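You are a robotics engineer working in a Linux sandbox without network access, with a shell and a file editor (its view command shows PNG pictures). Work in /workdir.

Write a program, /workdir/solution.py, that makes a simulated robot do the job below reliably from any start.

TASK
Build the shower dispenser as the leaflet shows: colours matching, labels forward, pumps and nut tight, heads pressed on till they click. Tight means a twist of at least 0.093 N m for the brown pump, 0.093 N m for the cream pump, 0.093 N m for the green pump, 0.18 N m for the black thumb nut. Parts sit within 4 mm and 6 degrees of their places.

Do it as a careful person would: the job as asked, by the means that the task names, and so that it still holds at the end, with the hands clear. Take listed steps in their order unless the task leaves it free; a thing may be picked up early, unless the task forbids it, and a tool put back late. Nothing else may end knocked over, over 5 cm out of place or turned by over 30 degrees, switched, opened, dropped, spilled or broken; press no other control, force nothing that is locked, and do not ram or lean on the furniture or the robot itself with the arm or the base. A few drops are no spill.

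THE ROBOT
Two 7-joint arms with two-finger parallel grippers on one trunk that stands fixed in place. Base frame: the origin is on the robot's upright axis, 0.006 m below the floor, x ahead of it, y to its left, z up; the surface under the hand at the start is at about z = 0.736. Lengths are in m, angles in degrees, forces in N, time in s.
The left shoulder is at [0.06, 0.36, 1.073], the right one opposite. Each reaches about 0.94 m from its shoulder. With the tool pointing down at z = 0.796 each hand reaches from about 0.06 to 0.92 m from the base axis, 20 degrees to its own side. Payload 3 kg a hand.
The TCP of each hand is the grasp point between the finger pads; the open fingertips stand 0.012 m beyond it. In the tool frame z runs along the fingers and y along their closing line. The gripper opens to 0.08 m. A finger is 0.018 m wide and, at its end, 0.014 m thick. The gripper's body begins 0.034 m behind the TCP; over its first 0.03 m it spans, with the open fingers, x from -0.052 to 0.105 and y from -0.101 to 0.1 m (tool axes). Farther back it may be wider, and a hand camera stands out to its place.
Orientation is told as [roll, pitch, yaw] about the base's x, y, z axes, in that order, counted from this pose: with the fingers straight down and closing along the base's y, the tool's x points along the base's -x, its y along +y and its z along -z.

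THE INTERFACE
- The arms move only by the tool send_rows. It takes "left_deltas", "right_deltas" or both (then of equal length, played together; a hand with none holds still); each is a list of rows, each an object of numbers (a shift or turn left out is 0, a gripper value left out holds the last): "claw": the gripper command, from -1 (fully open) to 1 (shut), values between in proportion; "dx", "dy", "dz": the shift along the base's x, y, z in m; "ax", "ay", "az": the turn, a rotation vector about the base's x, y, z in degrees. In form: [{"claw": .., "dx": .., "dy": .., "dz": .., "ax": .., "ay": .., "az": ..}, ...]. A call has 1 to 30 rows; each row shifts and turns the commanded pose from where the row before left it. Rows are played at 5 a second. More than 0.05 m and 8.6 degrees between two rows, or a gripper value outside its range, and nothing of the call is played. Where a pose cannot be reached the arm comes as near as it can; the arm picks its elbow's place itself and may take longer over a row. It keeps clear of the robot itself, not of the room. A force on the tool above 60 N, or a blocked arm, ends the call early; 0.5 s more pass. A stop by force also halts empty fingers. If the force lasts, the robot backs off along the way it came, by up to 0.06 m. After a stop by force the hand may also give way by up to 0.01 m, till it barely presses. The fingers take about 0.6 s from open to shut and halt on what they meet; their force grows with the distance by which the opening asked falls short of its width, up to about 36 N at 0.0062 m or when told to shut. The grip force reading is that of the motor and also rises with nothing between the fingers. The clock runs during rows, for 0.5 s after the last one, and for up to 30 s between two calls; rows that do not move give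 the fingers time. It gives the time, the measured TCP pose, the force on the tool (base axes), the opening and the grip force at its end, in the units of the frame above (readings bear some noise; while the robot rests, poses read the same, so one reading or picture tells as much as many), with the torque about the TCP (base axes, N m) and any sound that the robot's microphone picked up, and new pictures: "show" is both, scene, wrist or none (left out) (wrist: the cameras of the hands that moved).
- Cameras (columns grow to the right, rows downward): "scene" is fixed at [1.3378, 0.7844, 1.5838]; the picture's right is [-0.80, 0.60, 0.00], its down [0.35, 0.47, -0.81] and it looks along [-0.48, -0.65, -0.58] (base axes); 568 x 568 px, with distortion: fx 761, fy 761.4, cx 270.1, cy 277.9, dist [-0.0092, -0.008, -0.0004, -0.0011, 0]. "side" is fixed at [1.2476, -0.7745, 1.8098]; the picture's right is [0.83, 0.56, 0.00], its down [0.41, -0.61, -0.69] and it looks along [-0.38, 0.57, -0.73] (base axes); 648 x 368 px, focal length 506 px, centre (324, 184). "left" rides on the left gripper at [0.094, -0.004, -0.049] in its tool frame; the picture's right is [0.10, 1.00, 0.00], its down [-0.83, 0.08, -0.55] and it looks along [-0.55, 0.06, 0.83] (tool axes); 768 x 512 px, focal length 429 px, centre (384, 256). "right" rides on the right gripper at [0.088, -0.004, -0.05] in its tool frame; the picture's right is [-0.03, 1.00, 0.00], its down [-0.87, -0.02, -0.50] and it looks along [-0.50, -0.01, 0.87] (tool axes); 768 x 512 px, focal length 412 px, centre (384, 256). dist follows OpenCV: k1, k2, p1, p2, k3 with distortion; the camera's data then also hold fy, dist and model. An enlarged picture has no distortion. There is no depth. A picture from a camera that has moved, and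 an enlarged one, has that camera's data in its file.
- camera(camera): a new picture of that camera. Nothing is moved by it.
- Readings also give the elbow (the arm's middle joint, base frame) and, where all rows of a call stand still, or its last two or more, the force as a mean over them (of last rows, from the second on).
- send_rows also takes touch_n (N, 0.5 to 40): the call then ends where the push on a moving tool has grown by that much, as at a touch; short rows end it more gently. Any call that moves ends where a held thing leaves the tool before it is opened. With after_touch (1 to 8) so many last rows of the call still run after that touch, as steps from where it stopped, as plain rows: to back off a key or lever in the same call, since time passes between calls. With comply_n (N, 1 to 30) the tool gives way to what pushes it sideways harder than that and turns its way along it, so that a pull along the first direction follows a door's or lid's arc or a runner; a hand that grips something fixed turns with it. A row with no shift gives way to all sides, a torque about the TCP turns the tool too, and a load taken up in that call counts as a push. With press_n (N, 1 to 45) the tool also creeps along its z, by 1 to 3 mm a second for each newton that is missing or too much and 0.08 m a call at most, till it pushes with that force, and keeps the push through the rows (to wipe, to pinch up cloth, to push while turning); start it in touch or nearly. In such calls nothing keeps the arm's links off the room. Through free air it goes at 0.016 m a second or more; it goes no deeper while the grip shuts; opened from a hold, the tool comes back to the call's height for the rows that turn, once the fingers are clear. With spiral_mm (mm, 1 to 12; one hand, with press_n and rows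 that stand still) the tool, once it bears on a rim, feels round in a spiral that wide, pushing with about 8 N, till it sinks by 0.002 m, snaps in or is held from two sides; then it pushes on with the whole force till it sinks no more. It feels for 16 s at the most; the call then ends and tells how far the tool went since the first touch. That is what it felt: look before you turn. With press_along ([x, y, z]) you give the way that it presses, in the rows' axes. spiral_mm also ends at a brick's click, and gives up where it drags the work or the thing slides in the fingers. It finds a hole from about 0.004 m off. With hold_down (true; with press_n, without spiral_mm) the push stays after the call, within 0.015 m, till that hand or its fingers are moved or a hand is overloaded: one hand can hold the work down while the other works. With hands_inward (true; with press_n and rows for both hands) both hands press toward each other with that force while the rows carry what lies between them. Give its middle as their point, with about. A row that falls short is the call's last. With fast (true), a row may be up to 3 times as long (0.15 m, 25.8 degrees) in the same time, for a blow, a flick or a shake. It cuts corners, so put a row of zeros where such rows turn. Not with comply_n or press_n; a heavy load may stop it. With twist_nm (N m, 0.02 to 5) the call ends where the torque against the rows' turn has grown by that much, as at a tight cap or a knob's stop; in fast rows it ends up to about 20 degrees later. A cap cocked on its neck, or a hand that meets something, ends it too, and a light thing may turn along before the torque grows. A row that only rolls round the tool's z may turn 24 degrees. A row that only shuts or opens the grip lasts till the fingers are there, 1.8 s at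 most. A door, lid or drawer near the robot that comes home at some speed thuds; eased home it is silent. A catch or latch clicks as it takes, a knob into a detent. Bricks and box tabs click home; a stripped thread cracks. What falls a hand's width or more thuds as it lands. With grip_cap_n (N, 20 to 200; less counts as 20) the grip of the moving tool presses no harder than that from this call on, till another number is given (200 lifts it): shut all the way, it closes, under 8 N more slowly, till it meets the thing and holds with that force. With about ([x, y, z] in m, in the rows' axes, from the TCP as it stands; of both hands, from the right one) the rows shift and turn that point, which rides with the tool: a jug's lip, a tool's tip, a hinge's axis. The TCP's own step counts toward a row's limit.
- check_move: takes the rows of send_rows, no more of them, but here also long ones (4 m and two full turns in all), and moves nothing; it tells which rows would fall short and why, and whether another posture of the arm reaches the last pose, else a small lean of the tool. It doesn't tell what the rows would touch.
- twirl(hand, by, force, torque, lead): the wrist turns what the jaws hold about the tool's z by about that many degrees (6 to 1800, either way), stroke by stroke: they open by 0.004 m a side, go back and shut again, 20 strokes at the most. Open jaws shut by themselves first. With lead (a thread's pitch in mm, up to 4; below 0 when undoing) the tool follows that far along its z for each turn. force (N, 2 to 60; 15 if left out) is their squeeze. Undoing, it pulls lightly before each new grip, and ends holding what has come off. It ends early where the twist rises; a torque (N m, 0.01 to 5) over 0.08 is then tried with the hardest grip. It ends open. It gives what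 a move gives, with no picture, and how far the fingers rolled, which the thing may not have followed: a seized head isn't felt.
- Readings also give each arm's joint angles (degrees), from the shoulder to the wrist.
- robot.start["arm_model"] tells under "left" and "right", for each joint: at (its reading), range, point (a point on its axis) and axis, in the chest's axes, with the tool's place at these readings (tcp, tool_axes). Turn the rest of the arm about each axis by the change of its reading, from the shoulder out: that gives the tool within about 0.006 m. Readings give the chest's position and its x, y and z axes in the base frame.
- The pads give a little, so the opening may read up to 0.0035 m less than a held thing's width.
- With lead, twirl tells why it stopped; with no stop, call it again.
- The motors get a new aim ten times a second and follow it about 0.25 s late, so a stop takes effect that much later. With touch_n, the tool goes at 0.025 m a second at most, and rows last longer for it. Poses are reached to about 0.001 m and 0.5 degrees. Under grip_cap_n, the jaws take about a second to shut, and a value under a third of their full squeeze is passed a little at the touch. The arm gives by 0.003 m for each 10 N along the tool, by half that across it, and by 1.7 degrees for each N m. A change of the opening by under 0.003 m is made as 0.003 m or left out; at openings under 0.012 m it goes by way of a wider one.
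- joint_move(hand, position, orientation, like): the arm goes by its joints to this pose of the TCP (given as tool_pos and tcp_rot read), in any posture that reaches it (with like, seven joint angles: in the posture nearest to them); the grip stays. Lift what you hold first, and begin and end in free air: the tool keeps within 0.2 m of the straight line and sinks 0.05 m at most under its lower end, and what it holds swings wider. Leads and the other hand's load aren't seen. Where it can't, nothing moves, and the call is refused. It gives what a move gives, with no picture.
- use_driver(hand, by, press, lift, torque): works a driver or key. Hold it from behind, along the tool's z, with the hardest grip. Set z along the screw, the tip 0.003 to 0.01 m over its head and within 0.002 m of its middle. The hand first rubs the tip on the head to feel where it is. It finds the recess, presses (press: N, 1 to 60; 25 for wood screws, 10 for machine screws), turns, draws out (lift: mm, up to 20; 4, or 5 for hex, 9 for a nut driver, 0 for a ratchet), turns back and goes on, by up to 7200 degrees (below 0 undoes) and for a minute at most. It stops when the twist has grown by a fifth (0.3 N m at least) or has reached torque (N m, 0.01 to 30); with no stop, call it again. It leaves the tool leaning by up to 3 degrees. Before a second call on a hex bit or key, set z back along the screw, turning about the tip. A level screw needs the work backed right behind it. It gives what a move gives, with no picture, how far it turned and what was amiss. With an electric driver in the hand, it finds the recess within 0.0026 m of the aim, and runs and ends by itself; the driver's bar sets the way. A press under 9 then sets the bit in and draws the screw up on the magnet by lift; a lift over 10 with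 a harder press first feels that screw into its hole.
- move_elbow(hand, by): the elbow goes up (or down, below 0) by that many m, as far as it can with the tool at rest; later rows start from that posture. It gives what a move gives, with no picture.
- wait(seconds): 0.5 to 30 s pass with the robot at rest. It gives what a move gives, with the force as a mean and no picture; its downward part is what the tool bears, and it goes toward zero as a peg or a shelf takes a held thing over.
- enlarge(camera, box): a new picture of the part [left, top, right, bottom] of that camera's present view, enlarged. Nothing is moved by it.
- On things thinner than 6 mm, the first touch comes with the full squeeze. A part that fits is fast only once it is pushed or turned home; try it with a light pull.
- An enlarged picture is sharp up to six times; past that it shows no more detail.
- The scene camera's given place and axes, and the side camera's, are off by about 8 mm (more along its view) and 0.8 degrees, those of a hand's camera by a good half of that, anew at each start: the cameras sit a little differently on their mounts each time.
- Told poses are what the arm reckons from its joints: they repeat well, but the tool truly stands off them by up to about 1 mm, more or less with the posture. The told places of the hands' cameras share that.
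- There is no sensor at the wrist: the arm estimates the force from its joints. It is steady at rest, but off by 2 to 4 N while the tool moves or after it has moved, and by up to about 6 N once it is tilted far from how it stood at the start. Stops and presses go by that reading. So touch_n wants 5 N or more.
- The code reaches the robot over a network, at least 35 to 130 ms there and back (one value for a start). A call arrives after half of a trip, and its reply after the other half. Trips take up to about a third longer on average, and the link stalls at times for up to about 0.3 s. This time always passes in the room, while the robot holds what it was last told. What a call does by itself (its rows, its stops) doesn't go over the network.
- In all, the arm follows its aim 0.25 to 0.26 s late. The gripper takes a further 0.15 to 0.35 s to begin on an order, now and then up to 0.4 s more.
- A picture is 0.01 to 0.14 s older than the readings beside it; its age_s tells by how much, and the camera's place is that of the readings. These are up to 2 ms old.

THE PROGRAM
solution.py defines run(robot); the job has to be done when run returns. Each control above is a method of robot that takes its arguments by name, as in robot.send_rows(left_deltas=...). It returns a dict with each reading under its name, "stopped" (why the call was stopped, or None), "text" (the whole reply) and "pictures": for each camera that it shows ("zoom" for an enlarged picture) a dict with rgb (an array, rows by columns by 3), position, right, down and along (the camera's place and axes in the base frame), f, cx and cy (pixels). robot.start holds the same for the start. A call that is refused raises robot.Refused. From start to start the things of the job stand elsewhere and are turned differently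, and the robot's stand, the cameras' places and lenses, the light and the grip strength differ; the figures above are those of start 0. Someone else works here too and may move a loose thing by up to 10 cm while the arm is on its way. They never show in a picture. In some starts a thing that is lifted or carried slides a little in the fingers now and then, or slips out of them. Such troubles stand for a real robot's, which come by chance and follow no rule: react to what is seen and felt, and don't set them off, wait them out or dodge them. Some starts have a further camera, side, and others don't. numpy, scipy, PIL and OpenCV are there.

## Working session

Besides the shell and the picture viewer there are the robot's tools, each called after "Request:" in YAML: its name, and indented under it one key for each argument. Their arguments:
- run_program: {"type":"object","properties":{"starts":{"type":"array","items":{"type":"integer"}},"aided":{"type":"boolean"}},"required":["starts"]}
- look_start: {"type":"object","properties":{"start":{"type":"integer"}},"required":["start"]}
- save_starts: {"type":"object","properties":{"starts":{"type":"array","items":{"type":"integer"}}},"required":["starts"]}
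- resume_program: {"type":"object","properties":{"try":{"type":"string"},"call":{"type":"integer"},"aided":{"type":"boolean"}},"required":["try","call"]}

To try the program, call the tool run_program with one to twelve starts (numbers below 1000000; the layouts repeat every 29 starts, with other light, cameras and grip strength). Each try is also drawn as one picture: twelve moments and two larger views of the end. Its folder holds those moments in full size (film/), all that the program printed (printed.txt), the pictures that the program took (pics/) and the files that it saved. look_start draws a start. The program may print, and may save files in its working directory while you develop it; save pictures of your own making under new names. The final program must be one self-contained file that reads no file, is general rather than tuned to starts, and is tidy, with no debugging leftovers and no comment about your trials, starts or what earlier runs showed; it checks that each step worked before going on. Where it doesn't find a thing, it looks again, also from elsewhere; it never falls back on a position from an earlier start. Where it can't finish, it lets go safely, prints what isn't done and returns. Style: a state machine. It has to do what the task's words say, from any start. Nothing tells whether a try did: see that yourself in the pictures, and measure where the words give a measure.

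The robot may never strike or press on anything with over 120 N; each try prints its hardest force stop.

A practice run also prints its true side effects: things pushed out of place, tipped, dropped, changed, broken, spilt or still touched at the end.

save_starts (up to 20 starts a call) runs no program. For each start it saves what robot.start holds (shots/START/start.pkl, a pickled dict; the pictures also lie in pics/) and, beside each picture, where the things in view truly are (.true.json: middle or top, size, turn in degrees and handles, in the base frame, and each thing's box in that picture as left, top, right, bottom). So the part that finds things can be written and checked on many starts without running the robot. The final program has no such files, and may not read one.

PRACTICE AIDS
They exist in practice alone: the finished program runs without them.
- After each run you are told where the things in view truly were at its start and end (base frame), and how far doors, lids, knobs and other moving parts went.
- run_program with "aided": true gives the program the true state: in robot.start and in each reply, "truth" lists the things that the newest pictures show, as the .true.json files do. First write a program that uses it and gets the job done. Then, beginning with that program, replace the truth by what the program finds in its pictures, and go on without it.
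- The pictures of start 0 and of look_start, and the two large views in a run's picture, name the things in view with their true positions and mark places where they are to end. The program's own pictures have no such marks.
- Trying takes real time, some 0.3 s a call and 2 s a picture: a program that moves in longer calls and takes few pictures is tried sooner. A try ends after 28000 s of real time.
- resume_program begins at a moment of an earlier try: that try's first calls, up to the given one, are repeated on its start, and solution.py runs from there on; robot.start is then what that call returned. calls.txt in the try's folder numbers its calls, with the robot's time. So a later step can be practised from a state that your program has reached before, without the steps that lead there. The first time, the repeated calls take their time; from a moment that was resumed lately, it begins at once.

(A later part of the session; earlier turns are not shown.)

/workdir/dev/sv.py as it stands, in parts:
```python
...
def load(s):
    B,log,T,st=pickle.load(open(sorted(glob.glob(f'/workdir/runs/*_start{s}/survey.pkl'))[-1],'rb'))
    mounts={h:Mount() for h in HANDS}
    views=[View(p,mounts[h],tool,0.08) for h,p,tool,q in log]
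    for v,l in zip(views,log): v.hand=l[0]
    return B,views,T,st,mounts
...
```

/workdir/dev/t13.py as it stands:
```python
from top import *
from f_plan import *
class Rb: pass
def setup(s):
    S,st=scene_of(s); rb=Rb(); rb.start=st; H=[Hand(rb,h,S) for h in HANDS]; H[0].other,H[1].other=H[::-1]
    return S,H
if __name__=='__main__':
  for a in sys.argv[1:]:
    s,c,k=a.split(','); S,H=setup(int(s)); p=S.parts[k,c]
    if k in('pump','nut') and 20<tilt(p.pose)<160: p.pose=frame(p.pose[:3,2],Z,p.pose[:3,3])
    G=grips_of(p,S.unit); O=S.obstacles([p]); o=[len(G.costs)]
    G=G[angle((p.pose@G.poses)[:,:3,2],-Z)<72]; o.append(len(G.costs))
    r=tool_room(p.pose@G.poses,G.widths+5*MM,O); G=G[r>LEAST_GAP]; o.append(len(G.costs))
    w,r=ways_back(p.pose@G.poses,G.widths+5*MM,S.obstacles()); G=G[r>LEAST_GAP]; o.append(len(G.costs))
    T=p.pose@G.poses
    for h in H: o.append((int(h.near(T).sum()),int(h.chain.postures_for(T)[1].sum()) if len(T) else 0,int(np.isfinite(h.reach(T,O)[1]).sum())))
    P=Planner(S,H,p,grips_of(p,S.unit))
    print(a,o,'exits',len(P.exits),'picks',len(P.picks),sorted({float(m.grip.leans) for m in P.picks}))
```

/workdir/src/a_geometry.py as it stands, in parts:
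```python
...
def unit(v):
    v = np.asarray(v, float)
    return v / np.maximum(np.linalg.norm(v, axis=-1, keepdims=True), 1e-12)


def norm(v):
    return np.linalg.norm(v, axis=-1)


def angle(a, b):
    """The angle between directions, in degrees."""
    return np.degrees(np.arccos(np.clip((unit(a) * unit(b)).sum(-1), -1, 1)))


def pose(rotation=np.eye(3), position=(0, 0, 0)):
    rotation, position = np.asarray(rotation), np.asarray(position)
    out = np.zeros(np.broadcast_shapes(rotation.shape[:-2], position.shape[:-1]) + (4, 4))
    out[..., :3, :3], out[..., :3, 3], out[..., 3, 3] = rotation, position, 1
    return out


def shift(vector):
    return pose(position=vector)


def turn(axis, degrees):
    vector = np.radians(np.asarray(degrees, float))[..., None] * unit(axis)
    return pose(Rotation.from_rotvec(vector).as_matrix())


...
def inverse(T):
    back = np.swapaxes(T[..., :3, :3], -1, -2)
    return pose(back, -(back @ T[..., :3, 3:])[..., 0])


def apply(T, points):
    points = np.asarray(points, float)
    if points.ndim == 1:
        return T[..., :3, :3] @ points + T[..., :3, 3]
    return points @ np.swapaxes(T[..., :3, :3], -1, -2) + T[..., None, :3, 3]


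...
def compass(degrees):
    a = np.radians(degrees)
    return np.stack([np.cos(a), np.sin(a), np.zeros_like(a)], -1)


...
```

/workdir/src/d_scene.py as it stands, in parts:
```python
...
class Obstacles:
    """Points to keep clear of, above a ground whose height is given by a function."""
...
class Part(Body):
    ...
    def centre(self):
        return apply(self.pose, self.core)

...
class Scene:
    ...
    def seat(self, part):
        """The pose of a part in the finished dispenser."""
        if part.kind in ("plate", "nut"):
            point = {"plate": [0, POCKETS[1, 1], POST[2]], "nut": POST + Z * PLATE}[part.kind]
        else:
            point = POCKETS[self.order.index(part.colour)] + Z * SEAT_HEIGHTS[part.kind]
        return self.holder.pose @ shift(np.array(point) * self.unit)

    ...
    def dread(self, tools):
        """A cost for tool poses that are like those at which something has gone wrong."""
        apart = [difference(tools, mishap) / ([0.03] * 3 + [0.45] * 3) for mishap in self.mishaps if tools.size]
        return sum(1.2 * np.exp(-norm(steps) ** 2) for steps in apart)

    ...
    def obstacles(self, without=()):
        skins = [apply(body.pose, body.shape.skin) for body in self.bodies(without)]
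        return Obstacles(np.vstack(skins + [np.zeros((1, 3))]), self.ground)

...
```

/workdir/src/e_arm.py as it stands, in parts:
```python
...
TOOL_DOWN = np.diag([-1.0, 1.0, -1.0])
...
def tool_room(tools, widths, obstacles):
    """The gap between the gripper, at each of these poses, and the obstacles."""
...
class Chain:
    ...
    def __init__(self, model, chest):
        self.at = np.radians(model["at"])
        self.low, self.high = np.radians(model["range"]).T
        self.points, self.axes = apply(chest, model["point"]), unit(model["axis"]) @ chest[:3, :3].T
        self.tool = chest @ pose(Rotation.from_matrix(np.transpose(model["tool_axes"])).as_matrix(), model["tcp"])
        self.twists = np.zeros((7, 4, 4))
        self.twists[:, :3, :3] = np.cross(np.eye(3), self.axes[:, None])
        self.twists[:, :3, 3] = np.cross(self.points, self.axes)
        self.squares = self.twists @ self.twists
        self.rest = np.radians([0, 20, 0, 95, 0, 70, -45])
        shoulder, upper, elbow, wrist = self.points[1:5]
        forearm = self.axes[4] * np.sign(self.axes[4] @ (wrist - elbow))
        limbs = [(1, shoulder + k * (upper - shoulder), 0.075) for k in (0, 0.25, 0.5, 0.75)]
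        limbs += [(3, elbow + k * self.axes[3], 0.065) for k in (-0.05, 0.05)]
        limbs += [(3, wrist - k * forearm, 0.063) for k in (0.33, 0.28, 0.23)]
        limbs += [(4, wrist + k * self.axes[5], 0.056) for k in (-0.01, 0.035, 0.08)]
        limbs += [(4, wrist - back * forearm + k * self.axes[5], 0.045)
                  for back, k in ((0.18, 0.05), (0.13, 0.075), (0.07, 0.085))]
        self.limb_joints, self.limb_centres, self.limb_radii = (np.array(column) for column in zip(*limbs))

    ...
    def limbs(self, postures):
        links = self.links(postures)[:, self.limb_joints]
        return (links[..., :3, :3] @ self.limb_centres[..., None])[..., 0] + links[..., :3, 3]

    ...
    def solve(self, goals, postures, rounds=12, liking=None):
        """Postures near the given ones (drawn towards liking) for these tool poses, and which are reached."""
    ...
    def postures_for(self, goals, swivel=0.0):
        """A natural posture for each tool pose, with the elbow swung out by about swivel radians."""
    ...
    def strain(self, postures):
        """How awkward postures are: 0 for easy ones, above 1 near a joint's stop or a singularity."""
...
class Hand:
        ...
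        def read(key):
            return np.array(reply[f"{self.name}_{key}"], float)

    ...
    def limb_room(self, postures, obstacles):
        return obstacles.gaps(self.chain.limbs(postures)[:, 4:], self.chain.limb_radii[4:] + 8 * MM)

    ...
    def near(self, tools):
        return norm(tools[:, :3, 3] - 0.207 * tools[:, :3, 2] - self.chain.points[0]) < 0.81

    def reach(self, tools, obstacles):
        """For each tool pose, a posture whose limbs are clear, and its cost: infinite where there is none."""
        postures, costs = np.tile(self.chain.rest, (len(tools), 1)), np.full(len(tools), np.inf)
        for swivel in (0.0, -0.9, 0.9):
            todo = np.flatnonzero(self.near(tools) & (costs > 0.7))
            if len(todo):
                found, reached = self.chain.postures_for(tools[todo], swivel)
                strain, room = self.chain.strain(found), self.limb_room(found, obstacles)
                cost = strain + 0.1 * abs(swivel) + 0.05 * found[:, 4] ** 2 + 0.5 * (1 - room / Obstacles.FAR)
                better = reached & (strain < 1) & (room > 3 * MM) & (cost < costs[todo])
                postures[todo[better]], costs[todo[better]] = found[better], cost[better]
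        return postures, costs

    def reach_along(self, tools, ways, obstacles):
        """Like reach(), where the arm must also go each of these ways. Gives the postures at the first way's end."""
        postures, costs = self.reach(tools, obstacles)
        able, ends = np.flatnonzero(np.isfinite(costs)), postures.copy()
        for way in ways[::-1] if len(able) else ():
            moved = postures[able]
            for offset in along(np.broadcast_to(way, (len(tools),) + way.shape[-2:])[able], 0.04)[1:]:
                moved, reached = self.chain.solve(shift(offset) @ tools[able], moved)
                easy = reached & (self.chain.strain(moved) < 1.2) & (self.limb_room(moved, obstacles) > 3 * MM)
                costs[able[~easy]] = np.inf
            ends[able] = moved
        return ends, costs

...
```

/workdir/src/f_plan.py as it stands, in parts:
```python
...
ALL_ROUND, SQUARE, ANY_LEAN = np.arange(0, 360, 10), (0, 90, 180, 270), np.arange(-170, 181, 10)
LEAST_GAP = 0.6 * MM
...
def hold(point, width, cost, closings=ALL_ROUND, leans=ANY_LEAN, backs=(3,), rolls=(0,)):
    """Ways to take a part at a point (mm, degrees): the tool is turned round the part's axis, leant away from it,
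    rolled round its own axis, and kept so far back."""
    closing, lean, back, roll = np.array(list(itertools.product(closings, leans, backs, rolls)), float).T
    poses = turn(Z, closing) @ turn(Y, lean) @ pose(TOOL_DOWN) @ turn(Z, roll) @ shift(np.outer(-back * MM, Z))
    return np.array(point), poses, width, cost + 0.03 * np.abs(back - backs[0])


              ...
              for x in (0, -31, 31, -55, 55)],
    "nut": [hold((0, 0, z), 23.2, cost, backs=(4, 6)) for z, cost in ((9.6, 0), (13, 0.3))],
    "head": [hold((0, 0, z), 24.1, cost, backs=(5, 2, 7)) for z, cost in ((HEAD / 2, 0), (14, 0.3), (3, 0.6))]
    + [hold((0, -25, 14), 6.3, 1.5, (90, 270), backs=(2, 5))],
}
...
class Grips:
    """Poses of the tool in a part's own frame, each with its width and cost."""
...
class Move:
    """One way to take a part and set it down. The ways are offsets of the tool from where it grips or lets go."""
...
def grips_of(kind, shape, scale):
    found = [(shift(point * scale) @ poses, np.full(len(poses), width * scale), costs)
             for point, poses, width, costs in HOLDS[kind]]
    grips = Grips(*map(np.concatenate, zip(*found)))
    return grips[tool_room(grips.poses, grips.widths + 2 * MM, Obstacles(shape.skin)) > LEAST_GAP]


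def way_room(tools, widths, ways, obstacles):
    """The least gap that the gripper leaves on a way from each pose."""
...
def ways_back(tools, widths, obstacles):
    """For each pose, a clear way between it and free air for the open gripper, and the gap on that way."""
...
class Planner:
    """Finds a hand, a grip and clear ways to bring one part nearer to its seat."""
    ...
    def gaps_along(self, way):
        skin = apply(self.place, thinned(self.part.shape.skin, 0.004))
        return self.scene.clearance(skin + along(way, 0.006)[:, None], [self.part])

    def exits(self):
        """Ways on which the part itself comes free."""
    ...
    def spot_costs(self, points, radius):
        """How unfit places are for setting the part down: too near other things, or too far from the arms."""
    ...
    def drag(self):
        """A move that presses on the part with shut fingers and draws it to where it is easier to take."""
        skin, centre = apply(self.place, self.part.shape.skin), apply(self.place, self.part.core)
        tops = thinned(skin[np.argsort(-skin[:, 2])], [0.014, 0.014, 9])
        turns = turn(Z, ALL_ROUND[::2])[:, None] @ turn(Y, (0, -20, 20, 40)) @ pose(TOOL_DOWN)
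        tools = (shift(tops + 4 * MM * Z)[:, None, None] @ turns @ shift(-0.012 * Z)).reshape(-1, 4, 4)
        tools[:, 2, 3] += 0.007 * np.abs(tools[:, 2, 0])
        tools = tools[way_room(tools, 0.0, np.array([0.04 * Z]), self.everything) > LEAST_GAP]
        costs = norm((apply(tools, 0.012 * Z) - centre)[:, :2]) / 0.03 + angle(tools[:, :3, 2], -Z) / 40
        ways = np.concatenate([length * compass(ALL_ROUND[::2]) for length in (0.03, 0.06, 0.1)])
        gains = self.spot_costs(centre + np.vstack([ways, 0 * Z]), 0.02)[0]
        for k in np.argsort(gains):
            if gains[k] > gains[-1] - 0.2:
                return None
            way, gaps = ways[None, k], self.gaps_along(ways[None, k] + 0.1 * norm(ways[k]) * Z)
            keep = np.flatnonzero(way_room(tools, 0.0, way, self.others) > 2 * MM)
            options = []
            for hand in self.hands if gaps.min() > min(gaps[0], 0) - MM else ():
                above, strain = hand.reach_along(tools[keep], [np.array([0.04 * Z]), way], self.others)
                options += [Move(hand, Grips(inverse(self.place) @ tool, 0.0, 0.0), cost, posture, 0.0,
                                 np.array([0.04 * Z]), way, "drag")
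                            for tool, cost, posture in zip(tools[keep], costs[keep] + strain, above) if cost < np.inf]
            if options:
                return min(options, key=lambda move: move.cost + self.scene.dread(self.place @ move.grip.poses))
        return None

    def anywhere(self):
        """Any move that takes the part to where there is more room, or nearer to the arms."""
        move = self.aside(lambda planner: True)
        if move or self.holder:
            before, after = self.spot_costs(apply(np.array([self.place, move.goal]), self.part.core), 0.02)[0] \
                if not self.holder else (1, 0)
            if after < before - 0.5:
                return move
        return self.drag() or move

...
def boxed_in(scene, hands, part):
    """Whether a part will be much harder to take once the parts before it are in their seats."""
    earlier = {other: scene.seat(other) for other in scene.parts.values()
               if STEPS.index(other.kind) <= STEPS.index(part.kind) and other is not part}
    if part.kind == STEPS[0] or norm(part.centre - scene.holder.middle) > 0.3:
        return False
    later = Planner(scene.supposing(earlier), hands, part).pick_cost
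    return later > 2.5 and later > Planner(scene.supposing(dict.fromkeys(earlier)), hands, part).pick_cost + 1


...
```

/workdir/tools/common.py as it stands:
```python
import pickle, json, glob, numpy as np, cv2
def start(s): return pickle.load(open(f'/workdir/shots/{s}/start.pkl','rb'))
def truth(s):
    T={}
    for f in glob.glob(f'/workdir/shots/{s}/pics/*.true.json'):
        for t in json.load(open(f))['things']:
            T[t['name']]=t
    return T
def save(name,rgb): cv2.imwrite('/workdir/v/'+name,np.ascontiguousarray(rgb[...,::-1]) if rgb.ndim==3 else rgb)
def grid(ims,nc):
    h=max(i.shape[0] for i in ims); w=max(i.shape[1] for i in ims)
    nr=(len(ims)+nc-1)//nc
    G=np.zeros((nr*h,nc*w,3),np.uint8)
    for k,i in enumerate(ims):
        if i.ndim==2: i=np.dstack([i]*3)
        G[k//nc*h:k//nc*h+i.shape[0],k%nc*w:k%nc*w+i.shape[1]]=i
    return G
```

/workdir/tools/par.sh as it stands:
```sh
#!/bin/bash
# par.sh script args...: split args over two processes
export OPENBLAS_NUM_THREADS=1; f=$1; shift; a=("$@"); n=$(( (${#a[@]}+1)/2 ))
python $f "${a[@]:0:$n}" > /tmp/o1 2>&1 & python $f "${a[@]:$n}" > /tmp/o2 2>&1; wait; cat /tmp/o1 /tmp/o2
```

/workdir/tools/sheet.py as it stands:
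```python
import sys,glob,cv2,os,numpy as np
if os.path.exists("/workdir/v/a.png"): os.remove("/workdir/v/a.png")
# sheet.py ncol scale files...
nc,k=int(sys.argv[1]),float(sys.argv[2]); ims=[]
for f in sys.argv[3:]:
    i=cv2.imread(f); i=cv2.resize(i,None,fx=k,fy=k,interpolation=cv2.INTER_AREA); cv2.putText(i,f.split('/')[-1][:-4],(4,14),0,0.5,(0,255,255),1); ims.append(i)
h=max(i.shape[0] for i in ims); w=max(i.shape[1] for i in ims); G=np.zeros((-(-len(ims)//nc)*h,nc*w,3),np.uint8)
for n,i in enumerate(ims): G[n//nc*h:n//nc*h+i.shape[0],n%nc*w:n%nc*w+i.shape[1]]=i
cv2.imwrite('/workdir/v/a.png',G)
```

```bash
cat /tmp/bash_jobs.1000/0cd1d64c7225/stdout; cd /workdir/dev; python - <<'E'
import pickle,numpy as np
np.set_printoptions(linewidth=220,suppress=True)
R=pickle.load(open('/workdir/cache/labels0.pkl','rb')); zs=np.arange(36,78,0.5)
def sc(r):
    p=r[5].mean(0)*(-4 if r[1]=='cream' else 1); f=lambda z:np.mean([np.interp(z+d,zs,p) for d in (-0.7,0,0.7)])
    return max(f(57.4+d)-max(f(51.3+d),f(62+d)) for d in (-1.5,0,1.5))
for c in ('brown','cream','green'):
  for lo,hi in ((0,60),(60,70),(70,80)):
    a=np.array([sc(r) for r in R if r[1]==c and r[2]==0 and lo<=r[3]<hi]); b=np.array([sc(r) for r in R if r[1]==c and r[2] and lo<=r[3]<hi])
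    print(c,lo,len(a),np.sort(a)[:6].round(2),np.median(a).round(2),len(b),np.sort(b)[-6:].round(2))
print([(r[:3],round(r[3]),round(r[4],1),round(float(sc(r)),2)) for r in R if r[3]<70 and (sc(r)<0.12 if r[2]==0 else sc(r)>0.12)].__repr__().replace('np.float64',''))
E
```

```text
0 95s !gbo:Rr0/1.8(14s) !spl:Rr20/5.2 cbo:Rr110/1.6 cbo:Rr60/2.2 bpu:Lk80/5.1 cpu:Rr110/1.9 cpu:Rk60/2.2 gpu:Lr110/4.9 gpu:Rk60/2.0 bnu:Lr20/2.6 ghe:Lr30/2.7
1 68s !ghe:Rr10/1.7 !spl:RDRAG24/2.0 bpu:Lr110/3.4 gpu:Lk90/5.6 cpu:Lk90/5.7 bnu:Lr10/1.6 che:Lr20/1.9
2 54s !ghe:Lr10/2.6 bpu:Lk80/2.8 ghe:Rr0/1.0
3 54s cpu:R100/3.9 gpu:Rk50/4.3 bpu:RDRAG90/1.8 bpu:R80/3.4 ghe:FAIL(12,0)
4 104s !che:Lr20/2.8 bbo:Rr100/4.6 bbo:Rr80/5.2 gpu:L70/4.0 bpu:Lr80/2.1(19s) bpu:L70/3.1 cpu:Lk70/4.6 spl:RDRAG19/1.1(14s) spl:Rr0/4.5 ghe:RDRAG155/0.7 ghe:FAIL(12,12)
5 59s !cpu:Lk90/2.7 cbo:Lr90/3.9 bpu:Rr90/3.0 ghe:Rr0/0.9 bhe:Rr20/1.2 che:FAIL(12,0)
6 66s !che:Rr0/2.4 cpu:Rr100/2.2 gpu:R40/4.7 bpu:LDRAG90/0.2 bpu:Lk80/3.6 bnu:FAIL(12,0) bhe:LDRAG1/0.5 bhe:FAIL(12,0)
7 84s !ghe:Rr10/3.4 bpu:R70/3.8 cpu:Rr90/2.4 cpu:Rk70/1.9 gpu:Lr100/5.1 gpu:Lk100/2.5 spl:RDRAG40/1.4(16s) bnu:LDRAG2/0.7 bhe:LDRAG0/0.1 bhe:FAIL(12,17) che:LDRAG40/1.5
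8 61s !bhe:Rr10/1.7 cpu:L80/3.5 gpu:R80/4.6 ghe:Rr20/1.5
9 72s !cpu:Rk90/5.3 bpu:R90/4.5 bnu:LDRAG2/0.7 bhe:FAIL(12,0)
10 98s !ghe:Rr0/1.7 !cpu:Lk90/2.5 gpu:Rr100/1.6 bpu:Lk60/2.6 spl:RDRAG0/0.3(19s) che:LDRAG43/1.8 che:RDRAG42/2.0 che:RDRAG47/2.0 che:Rr30/2.1
11 67s cpu:Lk80/4.1 spl:RDRAG2/0.2(14s) che:Rr10/1.7 bhe:LDRAG1/1.2 bhe:Rr10/1.4 ghe:LDRAG2/0.2
12 50s !bhe:Rr20/2.2 cpu:R70/3.7 gpu:Lr100/4.0 spl:Rr25/2.2 bnu:Lr10/1.7 che:LDRAG0/0.2 che:Lr10/1.7
13 57s !bhe:Rr20/2.1 !ghe:Lr20/5.2 bpu:L80/4.4 cpu:Lr120/8.0 cpu:Rk60/2.0 bnu:LDRAG21/1.3
14 75s cpu:Lk70/2.9 spl:RDRAG22/2.2(15s) bnu:Lr10/1.5 bhe:Lr20/1.6 ghe:LDRAG2/0.4 ghe:FAIL(12,0)
15 57s cbo:Rr60/2.0 bbo:Rr80/2.8 cpu:Lk90/2.8 bpu:Lr120/3.9 ghe:Lr40/2.7
16 52s !che:Rr10/1.8 !bnu:Rr30/2.9 cpu:Lk100/3.4 gpu:L60/3.0 bpu:R100/5.0 bhe:Rr30/2.9 ghe:RDRAG20/0.9
17 57s bpu:R70/3.1 gpu:LDRAG91/0.2 gpu:Rr90/2.2 bnu:LDRAG22/0.7 bhe:LDRAG19/0.9 bhe:Rr10/1.6
18 65s !ghe:Lr10/1.9 cpu:Lk90/2.0 gpu:Lr100/4.9 gpu:Lk90/2.1 bpu:Lr90/5.3 bpu:Lk90/2.3
19 58s !cpu:Rk90/5.6 cbo:Lr110/1.8 cbo:Lr90/3.4 bpu:RDRAG89/0.2 bpu:FAIL(12,0) ghe:Rr10/1.1
20 57s !ghe:Rr10/3.0 bbo:Rr100/2.0 bbo:Rr60/2.4 gpu:Lk70/2.6 cpu:Lk100/3.4 bnu:LDRAG21/0.8 bhe:Rr0/3.2 che:LDRAG20/1.6
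21 75s cpu:LDRAG88/0.2 cpu:Lk90/4.2 gpu:LDRAG87/0.4 gpu:L70/3.6 bpu:Lk90/6.0 bnu:FAIL(12,0) bhe:LDRAG1/0.3 bhe:LDRAG1/0.4 bhe:Rr10/1.7 ghe:Rr10/1.8 che:Rr30/2.8
22 57s !bhe:Rr0/1.9 bbo:Rr80/3.6 bpu:L80/4.4 cpu:Lk90/2.9 gpu:Lk60/2.4 bnu:FAIL(12,0) che:LDRAG1/1.1 che:Lr10/2.4
23 47s cbo:Lr80/2.5 bpu:R80/3.7 gpu:Rr100/3.0 cpu:Rr80/3.3
24 63s !bhe:Lr0/2.4 gpu:Lk100/3.0 cpu:Lk90/5.4 bpu:Lr100/3.3 bpu:Lk100/2.5 spl:Rr5/3.6
25 97s bbo:Lr110/2.5 bbo:Rr80/3.0 bpu:R80/3.7 gpu:Rk90/5.6 cpu:RDRAG105/1.2 cpu:Rk90/6.2
26 56s bpu:R90/3.5 gpu:Rr100/3.4 cpu:Lk80/3.4 bnu:FAIL(12,0) ghe:LDRAG3/0.1 bhe:RDRAG3/0.3
27 44s cpu:Lk90/5.4 ghe:Lr20/3.7
28 67s !bhe:LDRAG1/0.3 !cpu:Lk70/4.4 bpu:Lr90/3.4 gpu:Lr90/3.4 spl:RDRAG7/0.7(11s) che:Lr10/1.5 ghe:Lr20/2.2 bhe:FAIL(12,0)
brown 0 13 [0.34 0.35 0.41 0.42 0.44 0.46] 0.47 60 [0.   0.   0.03 0.25 0.47 0.58]
brown 60 7 [0.27 0.29 0.33 0.39 0.46 0.46] 0.39 39 [-0.  -0.   0.   0.   0.   0.3]
brown 70 18 [0.09 0.09 0.1  0.16 0.17 0.17] 0.23 50 [-0.    0.    0.    0.04  0.16  0.33]
cream 0 9 [0.29 0.3  0.3  0.31 0.35 0.36] 0.35 51 [0.26 0.3  0.34 0.34 0.35 0.44]
cream 60 10 [0.13 0.13 0.22 0.27 0.27 0.3 ] 0.29 30 [-0.02 -0.02 -0.01 -0.01 -0.    0.01]
cream 70 9 [0.04 0.08 0.15 0.15 0.18 0.18] 0.18 36 [-0.    0.    0.02  0.04  0.34  0.35]
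green 0 10 [0.29 0.29 0.3  0.31 0.31 0.32] 0.32 50 [0.   0.   0.   0.   0.01 0.01]
green 60 15 [0.17 0.17 0.19 0.22 0.24 0.24] 0.25 54 [-0.   -0.   -0.    0.    0.    0.01]
green 70 18 [0.04 0.05 0.07 0.09 0.1  0.1 ] 0.14 50 [0. 0. 0. 0. 0. 0.]
[((0, 'cream', 2), 9, (1.1), 0.26), ((0, 'cream', 2), 37, (0.9), 0.34), ((0, 'cream', 2), 43, (0.8), 0.34), ((0, 'cream', 2), 37, (0.9), 0.3), ((4, 'brown', 3), 50, (0.6), 0.47), ((4, 'brown', 3), 55, (0.9), 0.58), ((4, 'brown', 3), 64, (1.0), 0.3), ((5, 'cream', 2), 46, (0.8), 0.35), ((5, 'cream', 2), 14, (1.1), 0.44), ((15, 'brown', 3), 53, (0.6), 0.25)]
```

```bash
cd /workdir/dev && python - <<'E'
s=open('t13.py').read()
i=s.index("if __name__")
s=s[:i]+'''if __name__=='__main__':
  for a in sys.argv[1:]:
    s,c,k,*late=a.split(','); S,H=setup(int(s)); p=S.parts[k,c]
    if late:
        for q in S.parts.values():
            if STEPS.index(q.kind)<=STEPS.index(k) and q is not p: q.pose=S.seat(q)
    P=Planner(S,H,p); p.pose=P.place
    G=grips_of(p.kind,p.shape,S.unit); O=S.obstacles([p]); o=[len(G.costs)]
    G=G[angle((p.pose@G.poses)[:,:3,2],-Z)<72]; o.append(len(G.costs))
    r=tool_room(p.pose@G.poses,G.widths+5*MM,O); G=G[r>LEAST_GAP]; o.append(len(G.costs))
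    w,r=ways_back(p.pose@G.poses,G.widths+5*MM,S.obstacles()); G=G[r>LEAST_GAP]; o.append(len(G.costs))
    T=p.pose@G.poses; o.append(sorted(set(angle(T[:,:3,2],-Z).round(-1).tolist())))
    for h in H: o.append((int(h.near(T).sum()),int(h.chain.postures_for(T)[1].sum()) if len(T) else 0,int(np.isfinite(h.reach(T,O)[1]).sum())))
    print(a,p.centre.round(3),o,'exits',len(P.exits()),(P.exits()[0][-1]/MM).round(),'picks',len(P.picks),sorted({round(m.grip.leans) for m in P.picks}))
'''
open('t13.py','w').write(s)
E
../tools/par.sh t13.py 6,black,nut,1 9,brown,head,1 5,cream,head,1 28,brown,head,1 21,black,nut,1 26,black,nut,1 7,cream,head,1 12,cream,head,1 3,green,head 17,black,nut,1
```

```text
6,black,nut,1 [ 0.895 -0.09   0.744] [5184, 2096, 960, 960, [0.0, 10.0, 20.0, 30.0, 40.0, 50.0, 60.0], (0, 0, 0), (48, 6, 0)] exits 12 [ 0.  0. 60.] picks 0 []
9,brown,head,1 [ 0.865 -0.115  0.747] [6524, 2596, 216, 216, [0.0, 10.0, 20.0, 30.0, 40.0, 50.0], (0, 0, 0), (39, 39, 0)] exits 12 [ 0.  0. 60.] picks 0 []
5,cream,head,1 [ 0.861 -0.172  0.748] [6548, 2548, 1, 1, [20.0], (0, 0, 0), (0, 0, 0)] exits 12 [ 0.  0. 60.] picks 0 []
28,brown,head,1 [0.563 0.13  0.75 ] [6424, 2560, 0, 0, [], (0, 0, 0), (0, 0, 0)] exits 12 [ 0.  0. 60.] picks 0 []
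21,black,nut,1 [ 0.855 -0.027  0.742] [5184, 2120, 754, 754, [0.0, 10.0, 20.0, 30.0, 40.0, 50.0, 60.0], (38, 8, 0), (54, 24, 0)] exits 12 [ 0.  0. 60.] picks 0 []
26,black,nut,1 [ 0.912 -0.195  0.73 ] [5184, 2128, 667, 667, [0.0, 10.0, 20.0, 30.0, 40.0, 50.0], (0, 0, 0), (51, 28, 0)] exits 12 [ 0.  0. 60.] picks 0 []
7,cream,head,1 [0.835 0.029 0.739] [6448, 2568, 480, 477, [0.0, 10.0, 20.0, 30.0, 40.0, 50.0, 60.0], (12, 9, 7), (11, 0, 0)] exits 12 [ 0.  0. 60.] picks 7 [20]
12,cream,head,1 [0.596 0.197 0.75 ] [6446, 2566, 0, 0, [], (0, 0, 0), (0, 0, 0)] exits 12 [ 0.  0. 60.] picks 0 []
3,green,head [ 0.826 -0.072  0.743] [6474, 2528, 5, 5, [10.0], (0, 0, 0), (0, 0, 0)] exits 12 [ 0.  0. 60.] picks 0 []
17,black,nut,1 [0.852 0.093 0.752] [5184, 2104, 850, 850, [0.0, 10.0, 20.0, 30.0, 40.0, 50.0, 60.0], (154, 127, 112), (24, 0, 0)] exits 12 [ 0.  0. 60.] picks 112 [20, 30, 40, 50, 60]
```

```bash
cd /workdir/dev && cat > t16.py <<'E'
from t13 import *
np.set_printoptions(suppress=True,linewidth=200,legacy='1.25')
for a in sys.argv[1:]:
    s,c,k,*late=a.split(','); S,H=setup(int(s)); p=S.parts[k,c]
    for q in S.parts.values():
        if q is not p: q.pose=None
    P=Planner(S,H,p); p.pose=P.place; O=P.others
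    G=grips_of(p.kind,p.shape,S.unit)
    G=G[angle((p.pose@G.poses)[:,:3,2],-Z)<72]
    G=G[tool_room(p.pose@G.poses,G.widths+5*MM,O)>LEAST_GAP]; T=p.pose@G.poses
    print(a,'picks alone',len(P.picks))
    for h in H:
        t=T[h.near(T)]; out=[]
        for sw in (-2,-1.5,-0.9,-0.45,0,0.45,0.9,1.5,2) if len(t) else ():
            q,ok=h.chain.postures_for(t,sw); q,ok=h.chain.solve(t,q,30)
            if ok.any():
                r=np.where(ok,h.limb_room(q,O),-1); i=r.argmax(); g=O.tree.query(h.chain.limbs(q[i])[0])[0]-h.chain.limb_radii
                out.append(f'{sw}:{r[i]/MM+8:.0f}mm#{g.argmin()} s{h.chain.strain(q[i])[0]:.1f} l{angle(t[i,:3,2],-Z):.0f} q3 {np.degrees(q[i,2]):.0f} q4 {np.degrees(q[i,3]):.0f}|')
        print('  ',h.name,'%.3f'%norm(p.centre-h.chain.points[0]),*out)
E
../tools/par.sh t16.py 6,black,nut 9,brown,head 21,black,nut 26,black,nut 22,black,nut 20,black,nut
```

```text
6,black,nut picks alone 0
   left 1.004
   right 0.938 -2:-34mm#4 s1.3 l37 q3 -43 q4 39| -1.5:-28mm#4 s3.0 l48 q3 30 q4 48| -0.9:-28mm#4 s3.0 l48 q3 30 q4 48| -0.45:-28mm#4 s3.0 l48 q3 30 q4 48| 0:-28mm#4 s2.5 l48 q3 30 q4 48| 0.45:-30mm#4 s1.1 l48 q3 31 q4 48| 0.9:-30mm#5 s0.7 l38 q3 28 q4 42| 1.5:-33mm#4 s0.7 l38 q3 31 q4 41| 2:-37mm#5 s0.9 l48 q3 31 q4 42|
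9,brown,head picks alone 0
   left 0.990
   right 0.902 -2:-7mm#6 s0.2 l29 q3 -44 q4 58| -1.5:-7mm#5 s0.2 l29 q3 -32 q4 59| -0.9:-1mm#5 s0.1 l29 q3 -19 q4 62| -0.45:2mm#9 s0.1 l29 q3 -12 q4 62| 0:5mm#5 s0.1 l29 q3 -9 q4 61| 0.45:2mm#10 s0.1 l29 q3 1 q4 60| 0.9:-7mm#4 s0.1 l29 q3 14 q4 60| 1.5:-33mm#4 s0.2 l49 q3 32 q4 61| 2:-25mm#9 s0.2 l49 q3 139 q4 67|
21,black,nut picks alone 0
   left 0.944 -2:-53mm#11 s3.6 l48 q3 -5 q4 39| -1.5:-23mm#7 s72.8 l38 q3 -27 q4 26| -0.9:-14mm#11 s2.0 l38 q3 -10 q4 36| -0.45:-6mm#7 s5.3 l38 q3 -12 q4 32| 0:-2mm#9 s1.9 l38 q3 -5 q4 36| 0.45:5mm#9 s348.0 l38 q3 -2 q4 26| 0.9:6mm#9 s222.0 l38 q3 7 q4 26| 1.5:1mm#9 s6.7 l38 q3 31 q4 29| 2:-7mm#9 s3.6 l48 q3 42 q4 33|
   right 0.923 -2:-1mm#5 s2.9 l38 q3 6 q4 56| -1.5:-1mm#5 s2.9 l38 q3 6 q4 56| -0.9:0mm#5 s0.8 l38 q3 9 q4 56| -0.45:-1mm#9 s0.4 l38 q3 11 q4 56| 0:-3mm#9 s2.9 l38 q3 28 q4 53| 0.45:-3mm#9 s1.8 l38 q3 29 q4 53| 0.9:-2mm#9 s0.2 l38 q3 11 q4 55| 1.5:-2mm#4 s0.3 l38 q3 27 q4 50| 2:-13mm#4 s0.3 l48 q3 43 q4 51|
26,black,nut picks alone 0
   left 1.074
   right 0.934 -2:-22mm#11 s0.3 l48 q3 10 q4 51| -1.5:10mm#4 s3.0 l38 q3 18 q4 48| -0.9:10mm#4 s3.0 l38 q3 18 q4 48| -0.45:10mm#4 s3.0 l38 q3 18 q4 48| 0:8mm#4 s1.2 l38 q3 20 q4 48| 0.45:5mm#11 s0.3 l38 q3 9 q4 49| 0.9:2mm#4 s0.4 l38 q3 27 q4 47| 1.5:-5mm#11 s0.5 l38 q3 28 q4 46| 2:-15mm#11 s0.6 l48 q3 40 q4 43|
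22,black,nut picks alone 0
   left 0.938 -2:-34mm#6 s1.3 l38 q3 -42 q4 40| -1.5:-17mm#6 s0.7 l38 q3 -29 q4 42| -0.9:-12mm#4 s3.1 l39 q3 16 q4 44| -0.45:-12mm#4 s3.1 l39 q3 16 q4 44| 0:-9mm#10 s1.2 l39 q3 19 q4 44| 0.45:-8mm#10 s0.7 l39 q3 23 q4 44| 0.9:-7mm#10 s0.6 l39 q3 28 q4 43| 1.5:-3mm#4 s0.8 l38 q3 28 q4 40| 2:3mm#9 s1.4 l38 q3 43 q4 38|
   right 1.054
20,black,nut picks alone 269
   left 0.867 -2:33mm#6 s3.9 l9 q3 -57 q4 32| -1.5:33mm#6 s0.5 l19 q3 -45 q4 45| -0.9:33mm#4 s0.4 l19 q3 -31 q4 46| -0.45:33mm#4 s0.4 l19 q3 -20 q4 46| 0:33mm#9 s0.4 l19 q3 -8 q4 46| 0.45:33mm#9 s0.4 l19 q3 5 q4 45| 0.9:33mm#9 s0.4 l19 q3 18 q4 44| 1.5:33mm#9 s0.5 l19 q3 36 q4 42| 2:33mm#9 s0.6 l19 q3 49 q4 41|
   right 0.986
```

```bash
cd /workdir && ls shots/6/pics shots/22/pics | head -30; python tools/sheet.py 3 1 $(ls shots/{6,9,21,22,26,3}/pics/*scene.png) && cd tools && python -c "
from common import *
for s in (6,9,21,22,26,3): print(s,{k:v for k,v in truth(s)['shower dispenser leaflet'].items() if k not in('box','name')})"
```

```text
shots/22/pics:
000_left.json
000_left.png
000_left.true.json
000_right.json
000_right.png
000_right.true.json
000_scene.json
000_scene.png
000_scene.true.json
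000_side.json
000_side.png
000_side.true.json

shots/6/pics:
000_left.json
000_left.png
000_left.true.json
000_right.json
000_right.png
000_right.true.json
000_scene.json
000_scene.png
000_scene.true.json
000_side.json
000_side.png
000_side.true.json
6 {'centre': [0.443, -0.126, 0.867], 'size': [0.448, 0.206, 0.283], 'yaw': 75.0, 'tilt': 0, 'foot_top_z': [0.725, 1.008]}
9 {'centre': [0.427, -0.172, 0.879], 'size': [0.451, 0.207, 0.285], 'yaw': 91.0, 'tilt': 0, 'foot_top_z': [0.737, 1.021]}
21 {'centre': [0.421, -0.129, 0.863], 'size': [0.442, 0.203, 0.28], 'yaw': 77.0, 'tilt': 0, 'foot_top_z': [0.724, 1.003]}
22 {'centre': [0.423, -0.007, 0.865], 'size': [0.449, 0.206, 0.284], 'yaw': 81.0, 'tilt': 0, 'foot_top_z': [0.723, 1.007]}
26 {'centre': [0.383, -0.332, 0.847], 'size': [0.396, 0.182, 0.25], 'yaw': 72.0, 'tilt': 0, 'foot_top_z': [0.722, 0.972]}Traceback (most recent call last):
  File "<string>", line 3, in <module>
    for s in (6,9,21,22,26,3): print(s,{k:v for k,v in truth(s)['shower dispenser leaflet'].items() if k not in('box','name')})
                                                       ~~~~~~~~^^^^^^^^^^^^^^^^^^^^^^^^^^^^
KeyError: 'shower dispenser leaflet'
```

View /workdir/v/a.png

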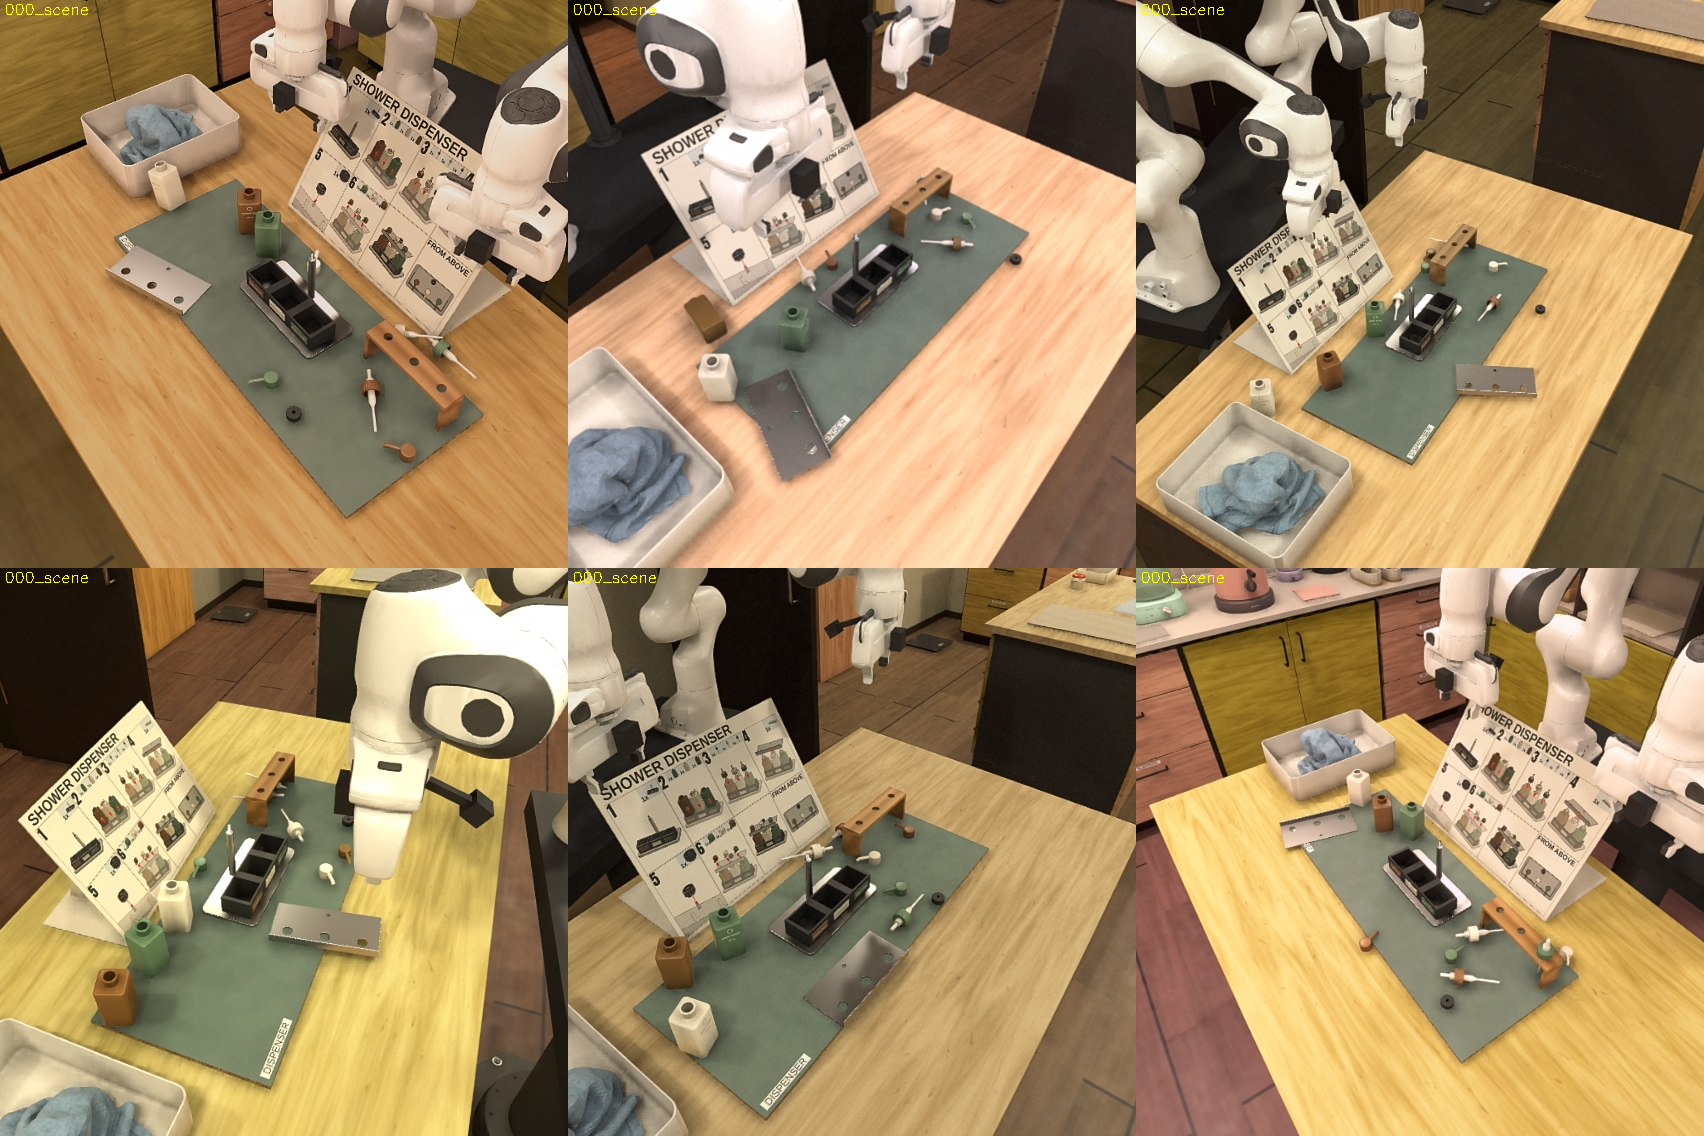

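```bash
cd /workdir/dev && cat > t17.py <<'E'
from t13 import *
np.set_printoptions(suppress=True,linewidth=200,legacy='1.25')
def bestroom(S,H,p,T,O):
    out=[]
    for h in H:
        t=T[h.near(T)]; b=(-99,)
        for sw in (-2,-1.5,-0.9,-0.45,0,0.45,0.9,1.5,2) if len(t) else ():
            q,ok=h.chain.postures_for(t,sw); q,ok=h.chain.solve(t,q,20); ok&=h.chain.strain(q)<2.5
            if ok.any():
                r=np.where(ok,h.limb_room(q,O),-1); i=r.argmax(); g=O.tree.query(h.chain.limbs(q[i])[0])[0]-h.chain.limb_radii
                b=max(b,(round(r[i]/MM+8),f'#{g.argmin()} s{h.chain.strain(q[i])[0]:.1f} l{angle(t[i,:3,2],-Z):.0f}'))
        if b[0]>-99: out.append((h.name[0],*b))
    return out
for a in sys.argv[1:]:
    s,c,k=a.split(','); S,H=setup(int(s)); p=S.parts[k,c]
    for q in S.parts.values():
        if q is not p: q.pose=None
    lf=S.furniture[2]; L=lf.pose
    G=grips_of(p.kind,p.shape,S.unit); O=S.obstacles([p])
    G=G[angle((p.pose@G.poses)[:,:3,2],-Z)<72]
    G=G[tool_room(p.pose@G.poses,G.widths+5*MM,O)>LEAST_GAP]; T=p.pose@G.poses
    sh=min((h.chain.points[0] for h in H),key=lambda s:norm(s-p.centre))
    top=apply(p.pose,p.shape.corners)[:,2].max()
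    D=(shift(np.r_[p.centre[:2],top+0.005]+0.008*unit((sh-p.centre)*[1,1,0]))@turn(Z,ALL_ROUND)[:,None]@turn(Y,(20,25,30,35,40,45,50))@pose(TOOL_DOWN)@shift(-0.012*Z)).reshape(-1,4,4)
    print(a,'grip',bestroom(S,H,p,T,O),'drag',bestroom(S,H,p,D,O))
    lf.pose=None; O=S.obstacles([p]); print('   no leaflet: grip',bestroom(S,H,p,T,O),'drag',bestroom(S,H,p,D,O))
    for dx in (-0.045,0.045):
        lf.pose=L@shift(dx*X); O=S.obstacles([p]); print('   ',dx,'grip',bestroom(S,H,p,T,O),'drag',bestroom(S,H,p,D,O))
E
../tools/par.sh t17.py 6,black,nut 9,brown,head 21,black,nut 26,black,nut 22,black,nut
```

```text
6,black,nut grip [('r', -30, '#5 s0.7 l38')] drag [('r', 2, '#9 s0.3 l35')]
   no leaflet: grip [('r', 12, '#9 s1.3 l37')] drag [('r', 33, '#9 s2.3 l25')]
    -0.045 grip [('r', -30, '#5 s0.7 l38')] drag [('r', 2, '#9 s0.3 l35')]
    0.045 grip [('r', -26, '#5 s1.9 l38')] drag [('r', 5, '#5 s1.0 l35')]
9,brown,head grip [('r', 5, '#5 s0.1 l29')] drag [('r', 26, '#9 s0.5 l25')]
   no leaflet: grip [('r', 33, '#9 s1.0 l19')] drag [('r', 33, '#14 s0.9 l25')]
    -0.045 grip [('r', 5, '#5 s0.1 l29')] drag [('r', 26, '#9 s0.5 l25')]
    0.045 grip [('r', 5, '#5 s0.1 l29')] drag [('r', 26, '#9 s0.5 l25')]
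21,black,nut grip [('l', -1, '#9 s2.1 l38'), ('r', 0, '#5 s0.8 l38')] drag [('l', 33, '#9 s1.7 l30'), ('r', 24, '#4 s0.2 l30')]
   no leaflet: grip [('l', -1, '#9 s2.1 l38'), ('r', 33, '#9 s1.2 l28')] drag [('l', 33, '#9 s1.7 l30'), ('r', 33, '#11 s0.9 l30')]
    -0.045 grip [('l', -1, '#9 s2.1 l38'), ('r', 0, '#5 s0.8 l38')] drag [('l', 33, '#9 s1.7 l30'), ('r', 25, '#5 s0.2 l35')]
    0.045 grip [('l', -3, '#9 s2.0 l38'), ('r', 2, '#4 s0.3 l38')] drag [('l', 33, '#9 s1.0 l35'), ('r', 24, '#4 s0.2 l30')]
26,black,nut grip [('r', 8, '#4 s1.2 l38')] drag [('r', 33, '#5 s0.7 l35')]
   no leaflet: grip [('r', 33, '#9 s1.1 l49')] drag [('r', 33, '#11 s1.5 l25')]
    -0.045 grip [('r', 8, '#4 s1.2 l38')] drag [('r', 33, '#5 s0.7 l35')]
    0.045 grip [('r', 8, '#4 s1.2 l38')] drag [('r', 33, '#5 s0.7 l35')]
22,black,nut grip [('l', 3, '#9 s1.4 l38')] drag [('l', 33, '#4 s1.6 l30')]
   no leaflet: grip [('l', 13, '#9 s1.8 l38')] drag [('l', 33, '#9 s0.5 l30')]
    -0.045 grip [('l', 13, '#9 s1.8 l38')] drag [('l', 33, '#9 s0.5 l30')]
    0.045 grip [('l', -16, '#4 s0.5 l38')] drag [('l', 17, '#4 s0.9 l35')]
```

```bash
cd /workdir && python - <<'E'
import re
p='/workdir/src/e_arm.py'; s=open(p).read()
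a=s.index("        limbs += [(3, elbow + k"); b=s.index("        self.limb_joints,")
s=s[:a]+'''        limbs += [(3, elbow + k * self.axes[3], 0.057) for k in (-0.06, -0.02, 0.02, 0.06)]
        limbs += [(3, wrist - k * forearm, 0.06) for k in (0.33, 0.28, 0.23)]
        limbs += [(3, (elbow + end) / 2, 0.058) for end in (wrist - 0.27 * forearm, upper + 0.35 * (shoulder - upper))]
        limbs += [(4, wrist + k * self.axes[5], 0.052) for k in (-0.012, 0.02, 0.052, 0.084)]
        limbs += [(4, wrist - back * forearm + k * self.axes[5], 0.045)
                  for back, k in ((0.18, 0.05), (0.13, 0.075), (0.07, 0.085))]
'''+s[b:]
s=s.replace('''        return obstacles.gaps(self.chain.limbs(postures)[:, 4:], self.chain.limb_radii[4:] + 8 * MM)''','''        return obstacles.gaps(self.chain.limbs(postures)[:, 2:], self.chain.limb_radii[2:] + 3 * MM)''')
s=s.replace('''shoulder + k * (upper - shoulder), 0.075) for k in (0, 0.25, 0.5, 0.75)]''','''shoulder + k * (upper - shoulder), 0.08 - 0.03 * k) for k in (0, 0.25, 0.5, 0.75)]''')
a=s.index("        for swivel in (0.0, -0.9, 0.9):"); b=s.index("        return postures, costs\n\n    def reach_along")
s=s[:a]+'''        hopeful = self.near(tools)
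        cramped = np.zeros(len(tools), bool)
        for swivel in (0.0, -0.9, 0.9, -0.45, 0.45, -1.6, 1.6):
            todo = np.flatnonzero((hopeful if abs(swivel) in (0, 0.9) else cramped) & (costs > 0.7))
            if len(todo):
                found, reached = self.chain.postures_for(tools[todo], swivel)
                strain, room = self.chain.strain(found), self.limb_room(found, obstacles)
                cost = strain + 0.1 * abs(swivel) + 0.05 * found[:, 4] ** 2 + 2.5 * (1 - room / Obstacles.FAR) ** 2
                cramped[todo] |= reached & (room < Obstacles.FAR)
                better = reached & (strain < 1.2) & (room > 3 * MM) & (cost < costs[todo])
                postures[todo[better]], costs[todo[better]] = found[better], cost[better]
'''+s[b:]
s=s.replace("(self.chain.strain(moved) < 1.2)","(self.chain.strain(moved) < 1.5)").replace("self.chain.points[0]) < 0.81","self.chain.points[0]) < 0.81")
open(p,'w').write(s)
p='/workdir/src/f_plan.py'; s=open(p).read()
s=s.replace('''    "nut": [hold((0, 0, z), 23.2, cost, backs=(4, 6)) for z, cost in ((9.6, 0), (13, 0.3))],
''','''    "nut": [hold((0, 0, z), 23.2, cost, backs=(4, 6)) for z, cost in ((9.6, 0), (13, 0.3))]
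    + [hold((0, 0, 13), 23.2, 1.2, leans=np.arange(-50, 51, 5), backs=[10])],
''')
s=s.replace('''    + [hold((0, -25, 14), 6.3, 1.5, (90, 270), backs=(2, 5))],''','''    + [hold((0, 0, 14), 24.1, 1.2, leans=np.arange(-50, 51, 5), backs=[10]),
       hold((0, -25, 14), 6.3, 1.5, (90, 270), backs=(2, 5)), hold((0, -13.5, 10), 51, 1.2, (0, 180), backs=(3, 6))],''')
a=s.index("        turns = turn(Z, ALL_ROUND[::2])[:, None]"); b=s.index("    def anywhere")
s=s[:a]+'''        leans = np.concatenate([turn(Y, (0, -20, 20, 30, 40)), turn(X, (-20, 20))])
        turns = (turn(Z, ALL_ROUND[::2])[:, None] @ leans @ pose(TOOL_DOWN)).reshape(-1, 4, 4)
        tips = np.c_[-np.sign(turns[:, 2, :2].round(2)) * [0.008, 0.013], np.full(len(turns), 0.012)]
        tools = (shift(tops + 3 * MM * Z)[:, None] @ turns @ shift(-tips)).reshape(-1, 4, 4)
        costs = np.add.outer(norm((tops - centre)[:, :2]) / 0.02, angle(turns[:, :3, 2], -Z) / 40).ravel()
        way_in, moves = np.array([0.04 * Z]), []
        keep = way_room(tools, 0.0, way_in, self.everything) > LEAST_GAP
        keep[keep] = np.min([hand.reach(tools[keep], self.others)[1] for hand in self.hands], axis=0) < np.inf
        tools, costs = tools[keep], costs[keep] + self.scene.dread(tools[keep])
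        ways = np.concatenate([length * compass(ALL_ROUND[::2]) for length in (0.03, 0.06, 0.1)])[:, None]
        unfit = self.spot_costs(centre + np.vstack([ways[:, 0], 0 * Z]), 0.02)[0]
        for way in ways[np.argsort(unfit[:-1])[:(unfit < unfit[-1] - 0.2).sum() * keep.any()]]:
            gaps, options = self.gaps_along(way + 0.02 * norm(way) * Z), []
            keep = np.flatnonzero(way_room(tools, 0.0, way, self.others) > 2 * MM)
            keep = keep[np.argsort(costs[keep])[:100]]
            for hand in self.hands if gaps.min() > min(gaps[0], 0) - MM else ():
                above, strain = hand.reach_along(tools[keep], [way_in, way], self.others)
                options += [Move(hand, Grips(inverse(self.place) @ tool, 0.0, 0.0), cost, posture, 0.0, way_in, way, "drag")
                            for tool, cost, posture in zip(tools[keep], costs[keep] + strain, above) if cost < np.inf]
            if options:
                moves.append(min(options, key=lambda move: move.cost))
                if Planner(self.scene, self.hands, self.part, shift(way[0]) @ self.place, self.others).picks:
                    return moves[-1]
        return moves[0] if moves else None

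'''+s[b:]
s=s.replace("    return later > 2.5 and later > Planner(","    return later > 2.5 and later >= Planner(")
open(p,'w').write(s)
E
cd dev && ../tools/par.sh t12.py 3 4 5 6 7 9 14 19 21 22 26 28
```

```text
Still running in the background as job /tmp/bash_jobs.1000/6a762410f37d (pid 4898).
```

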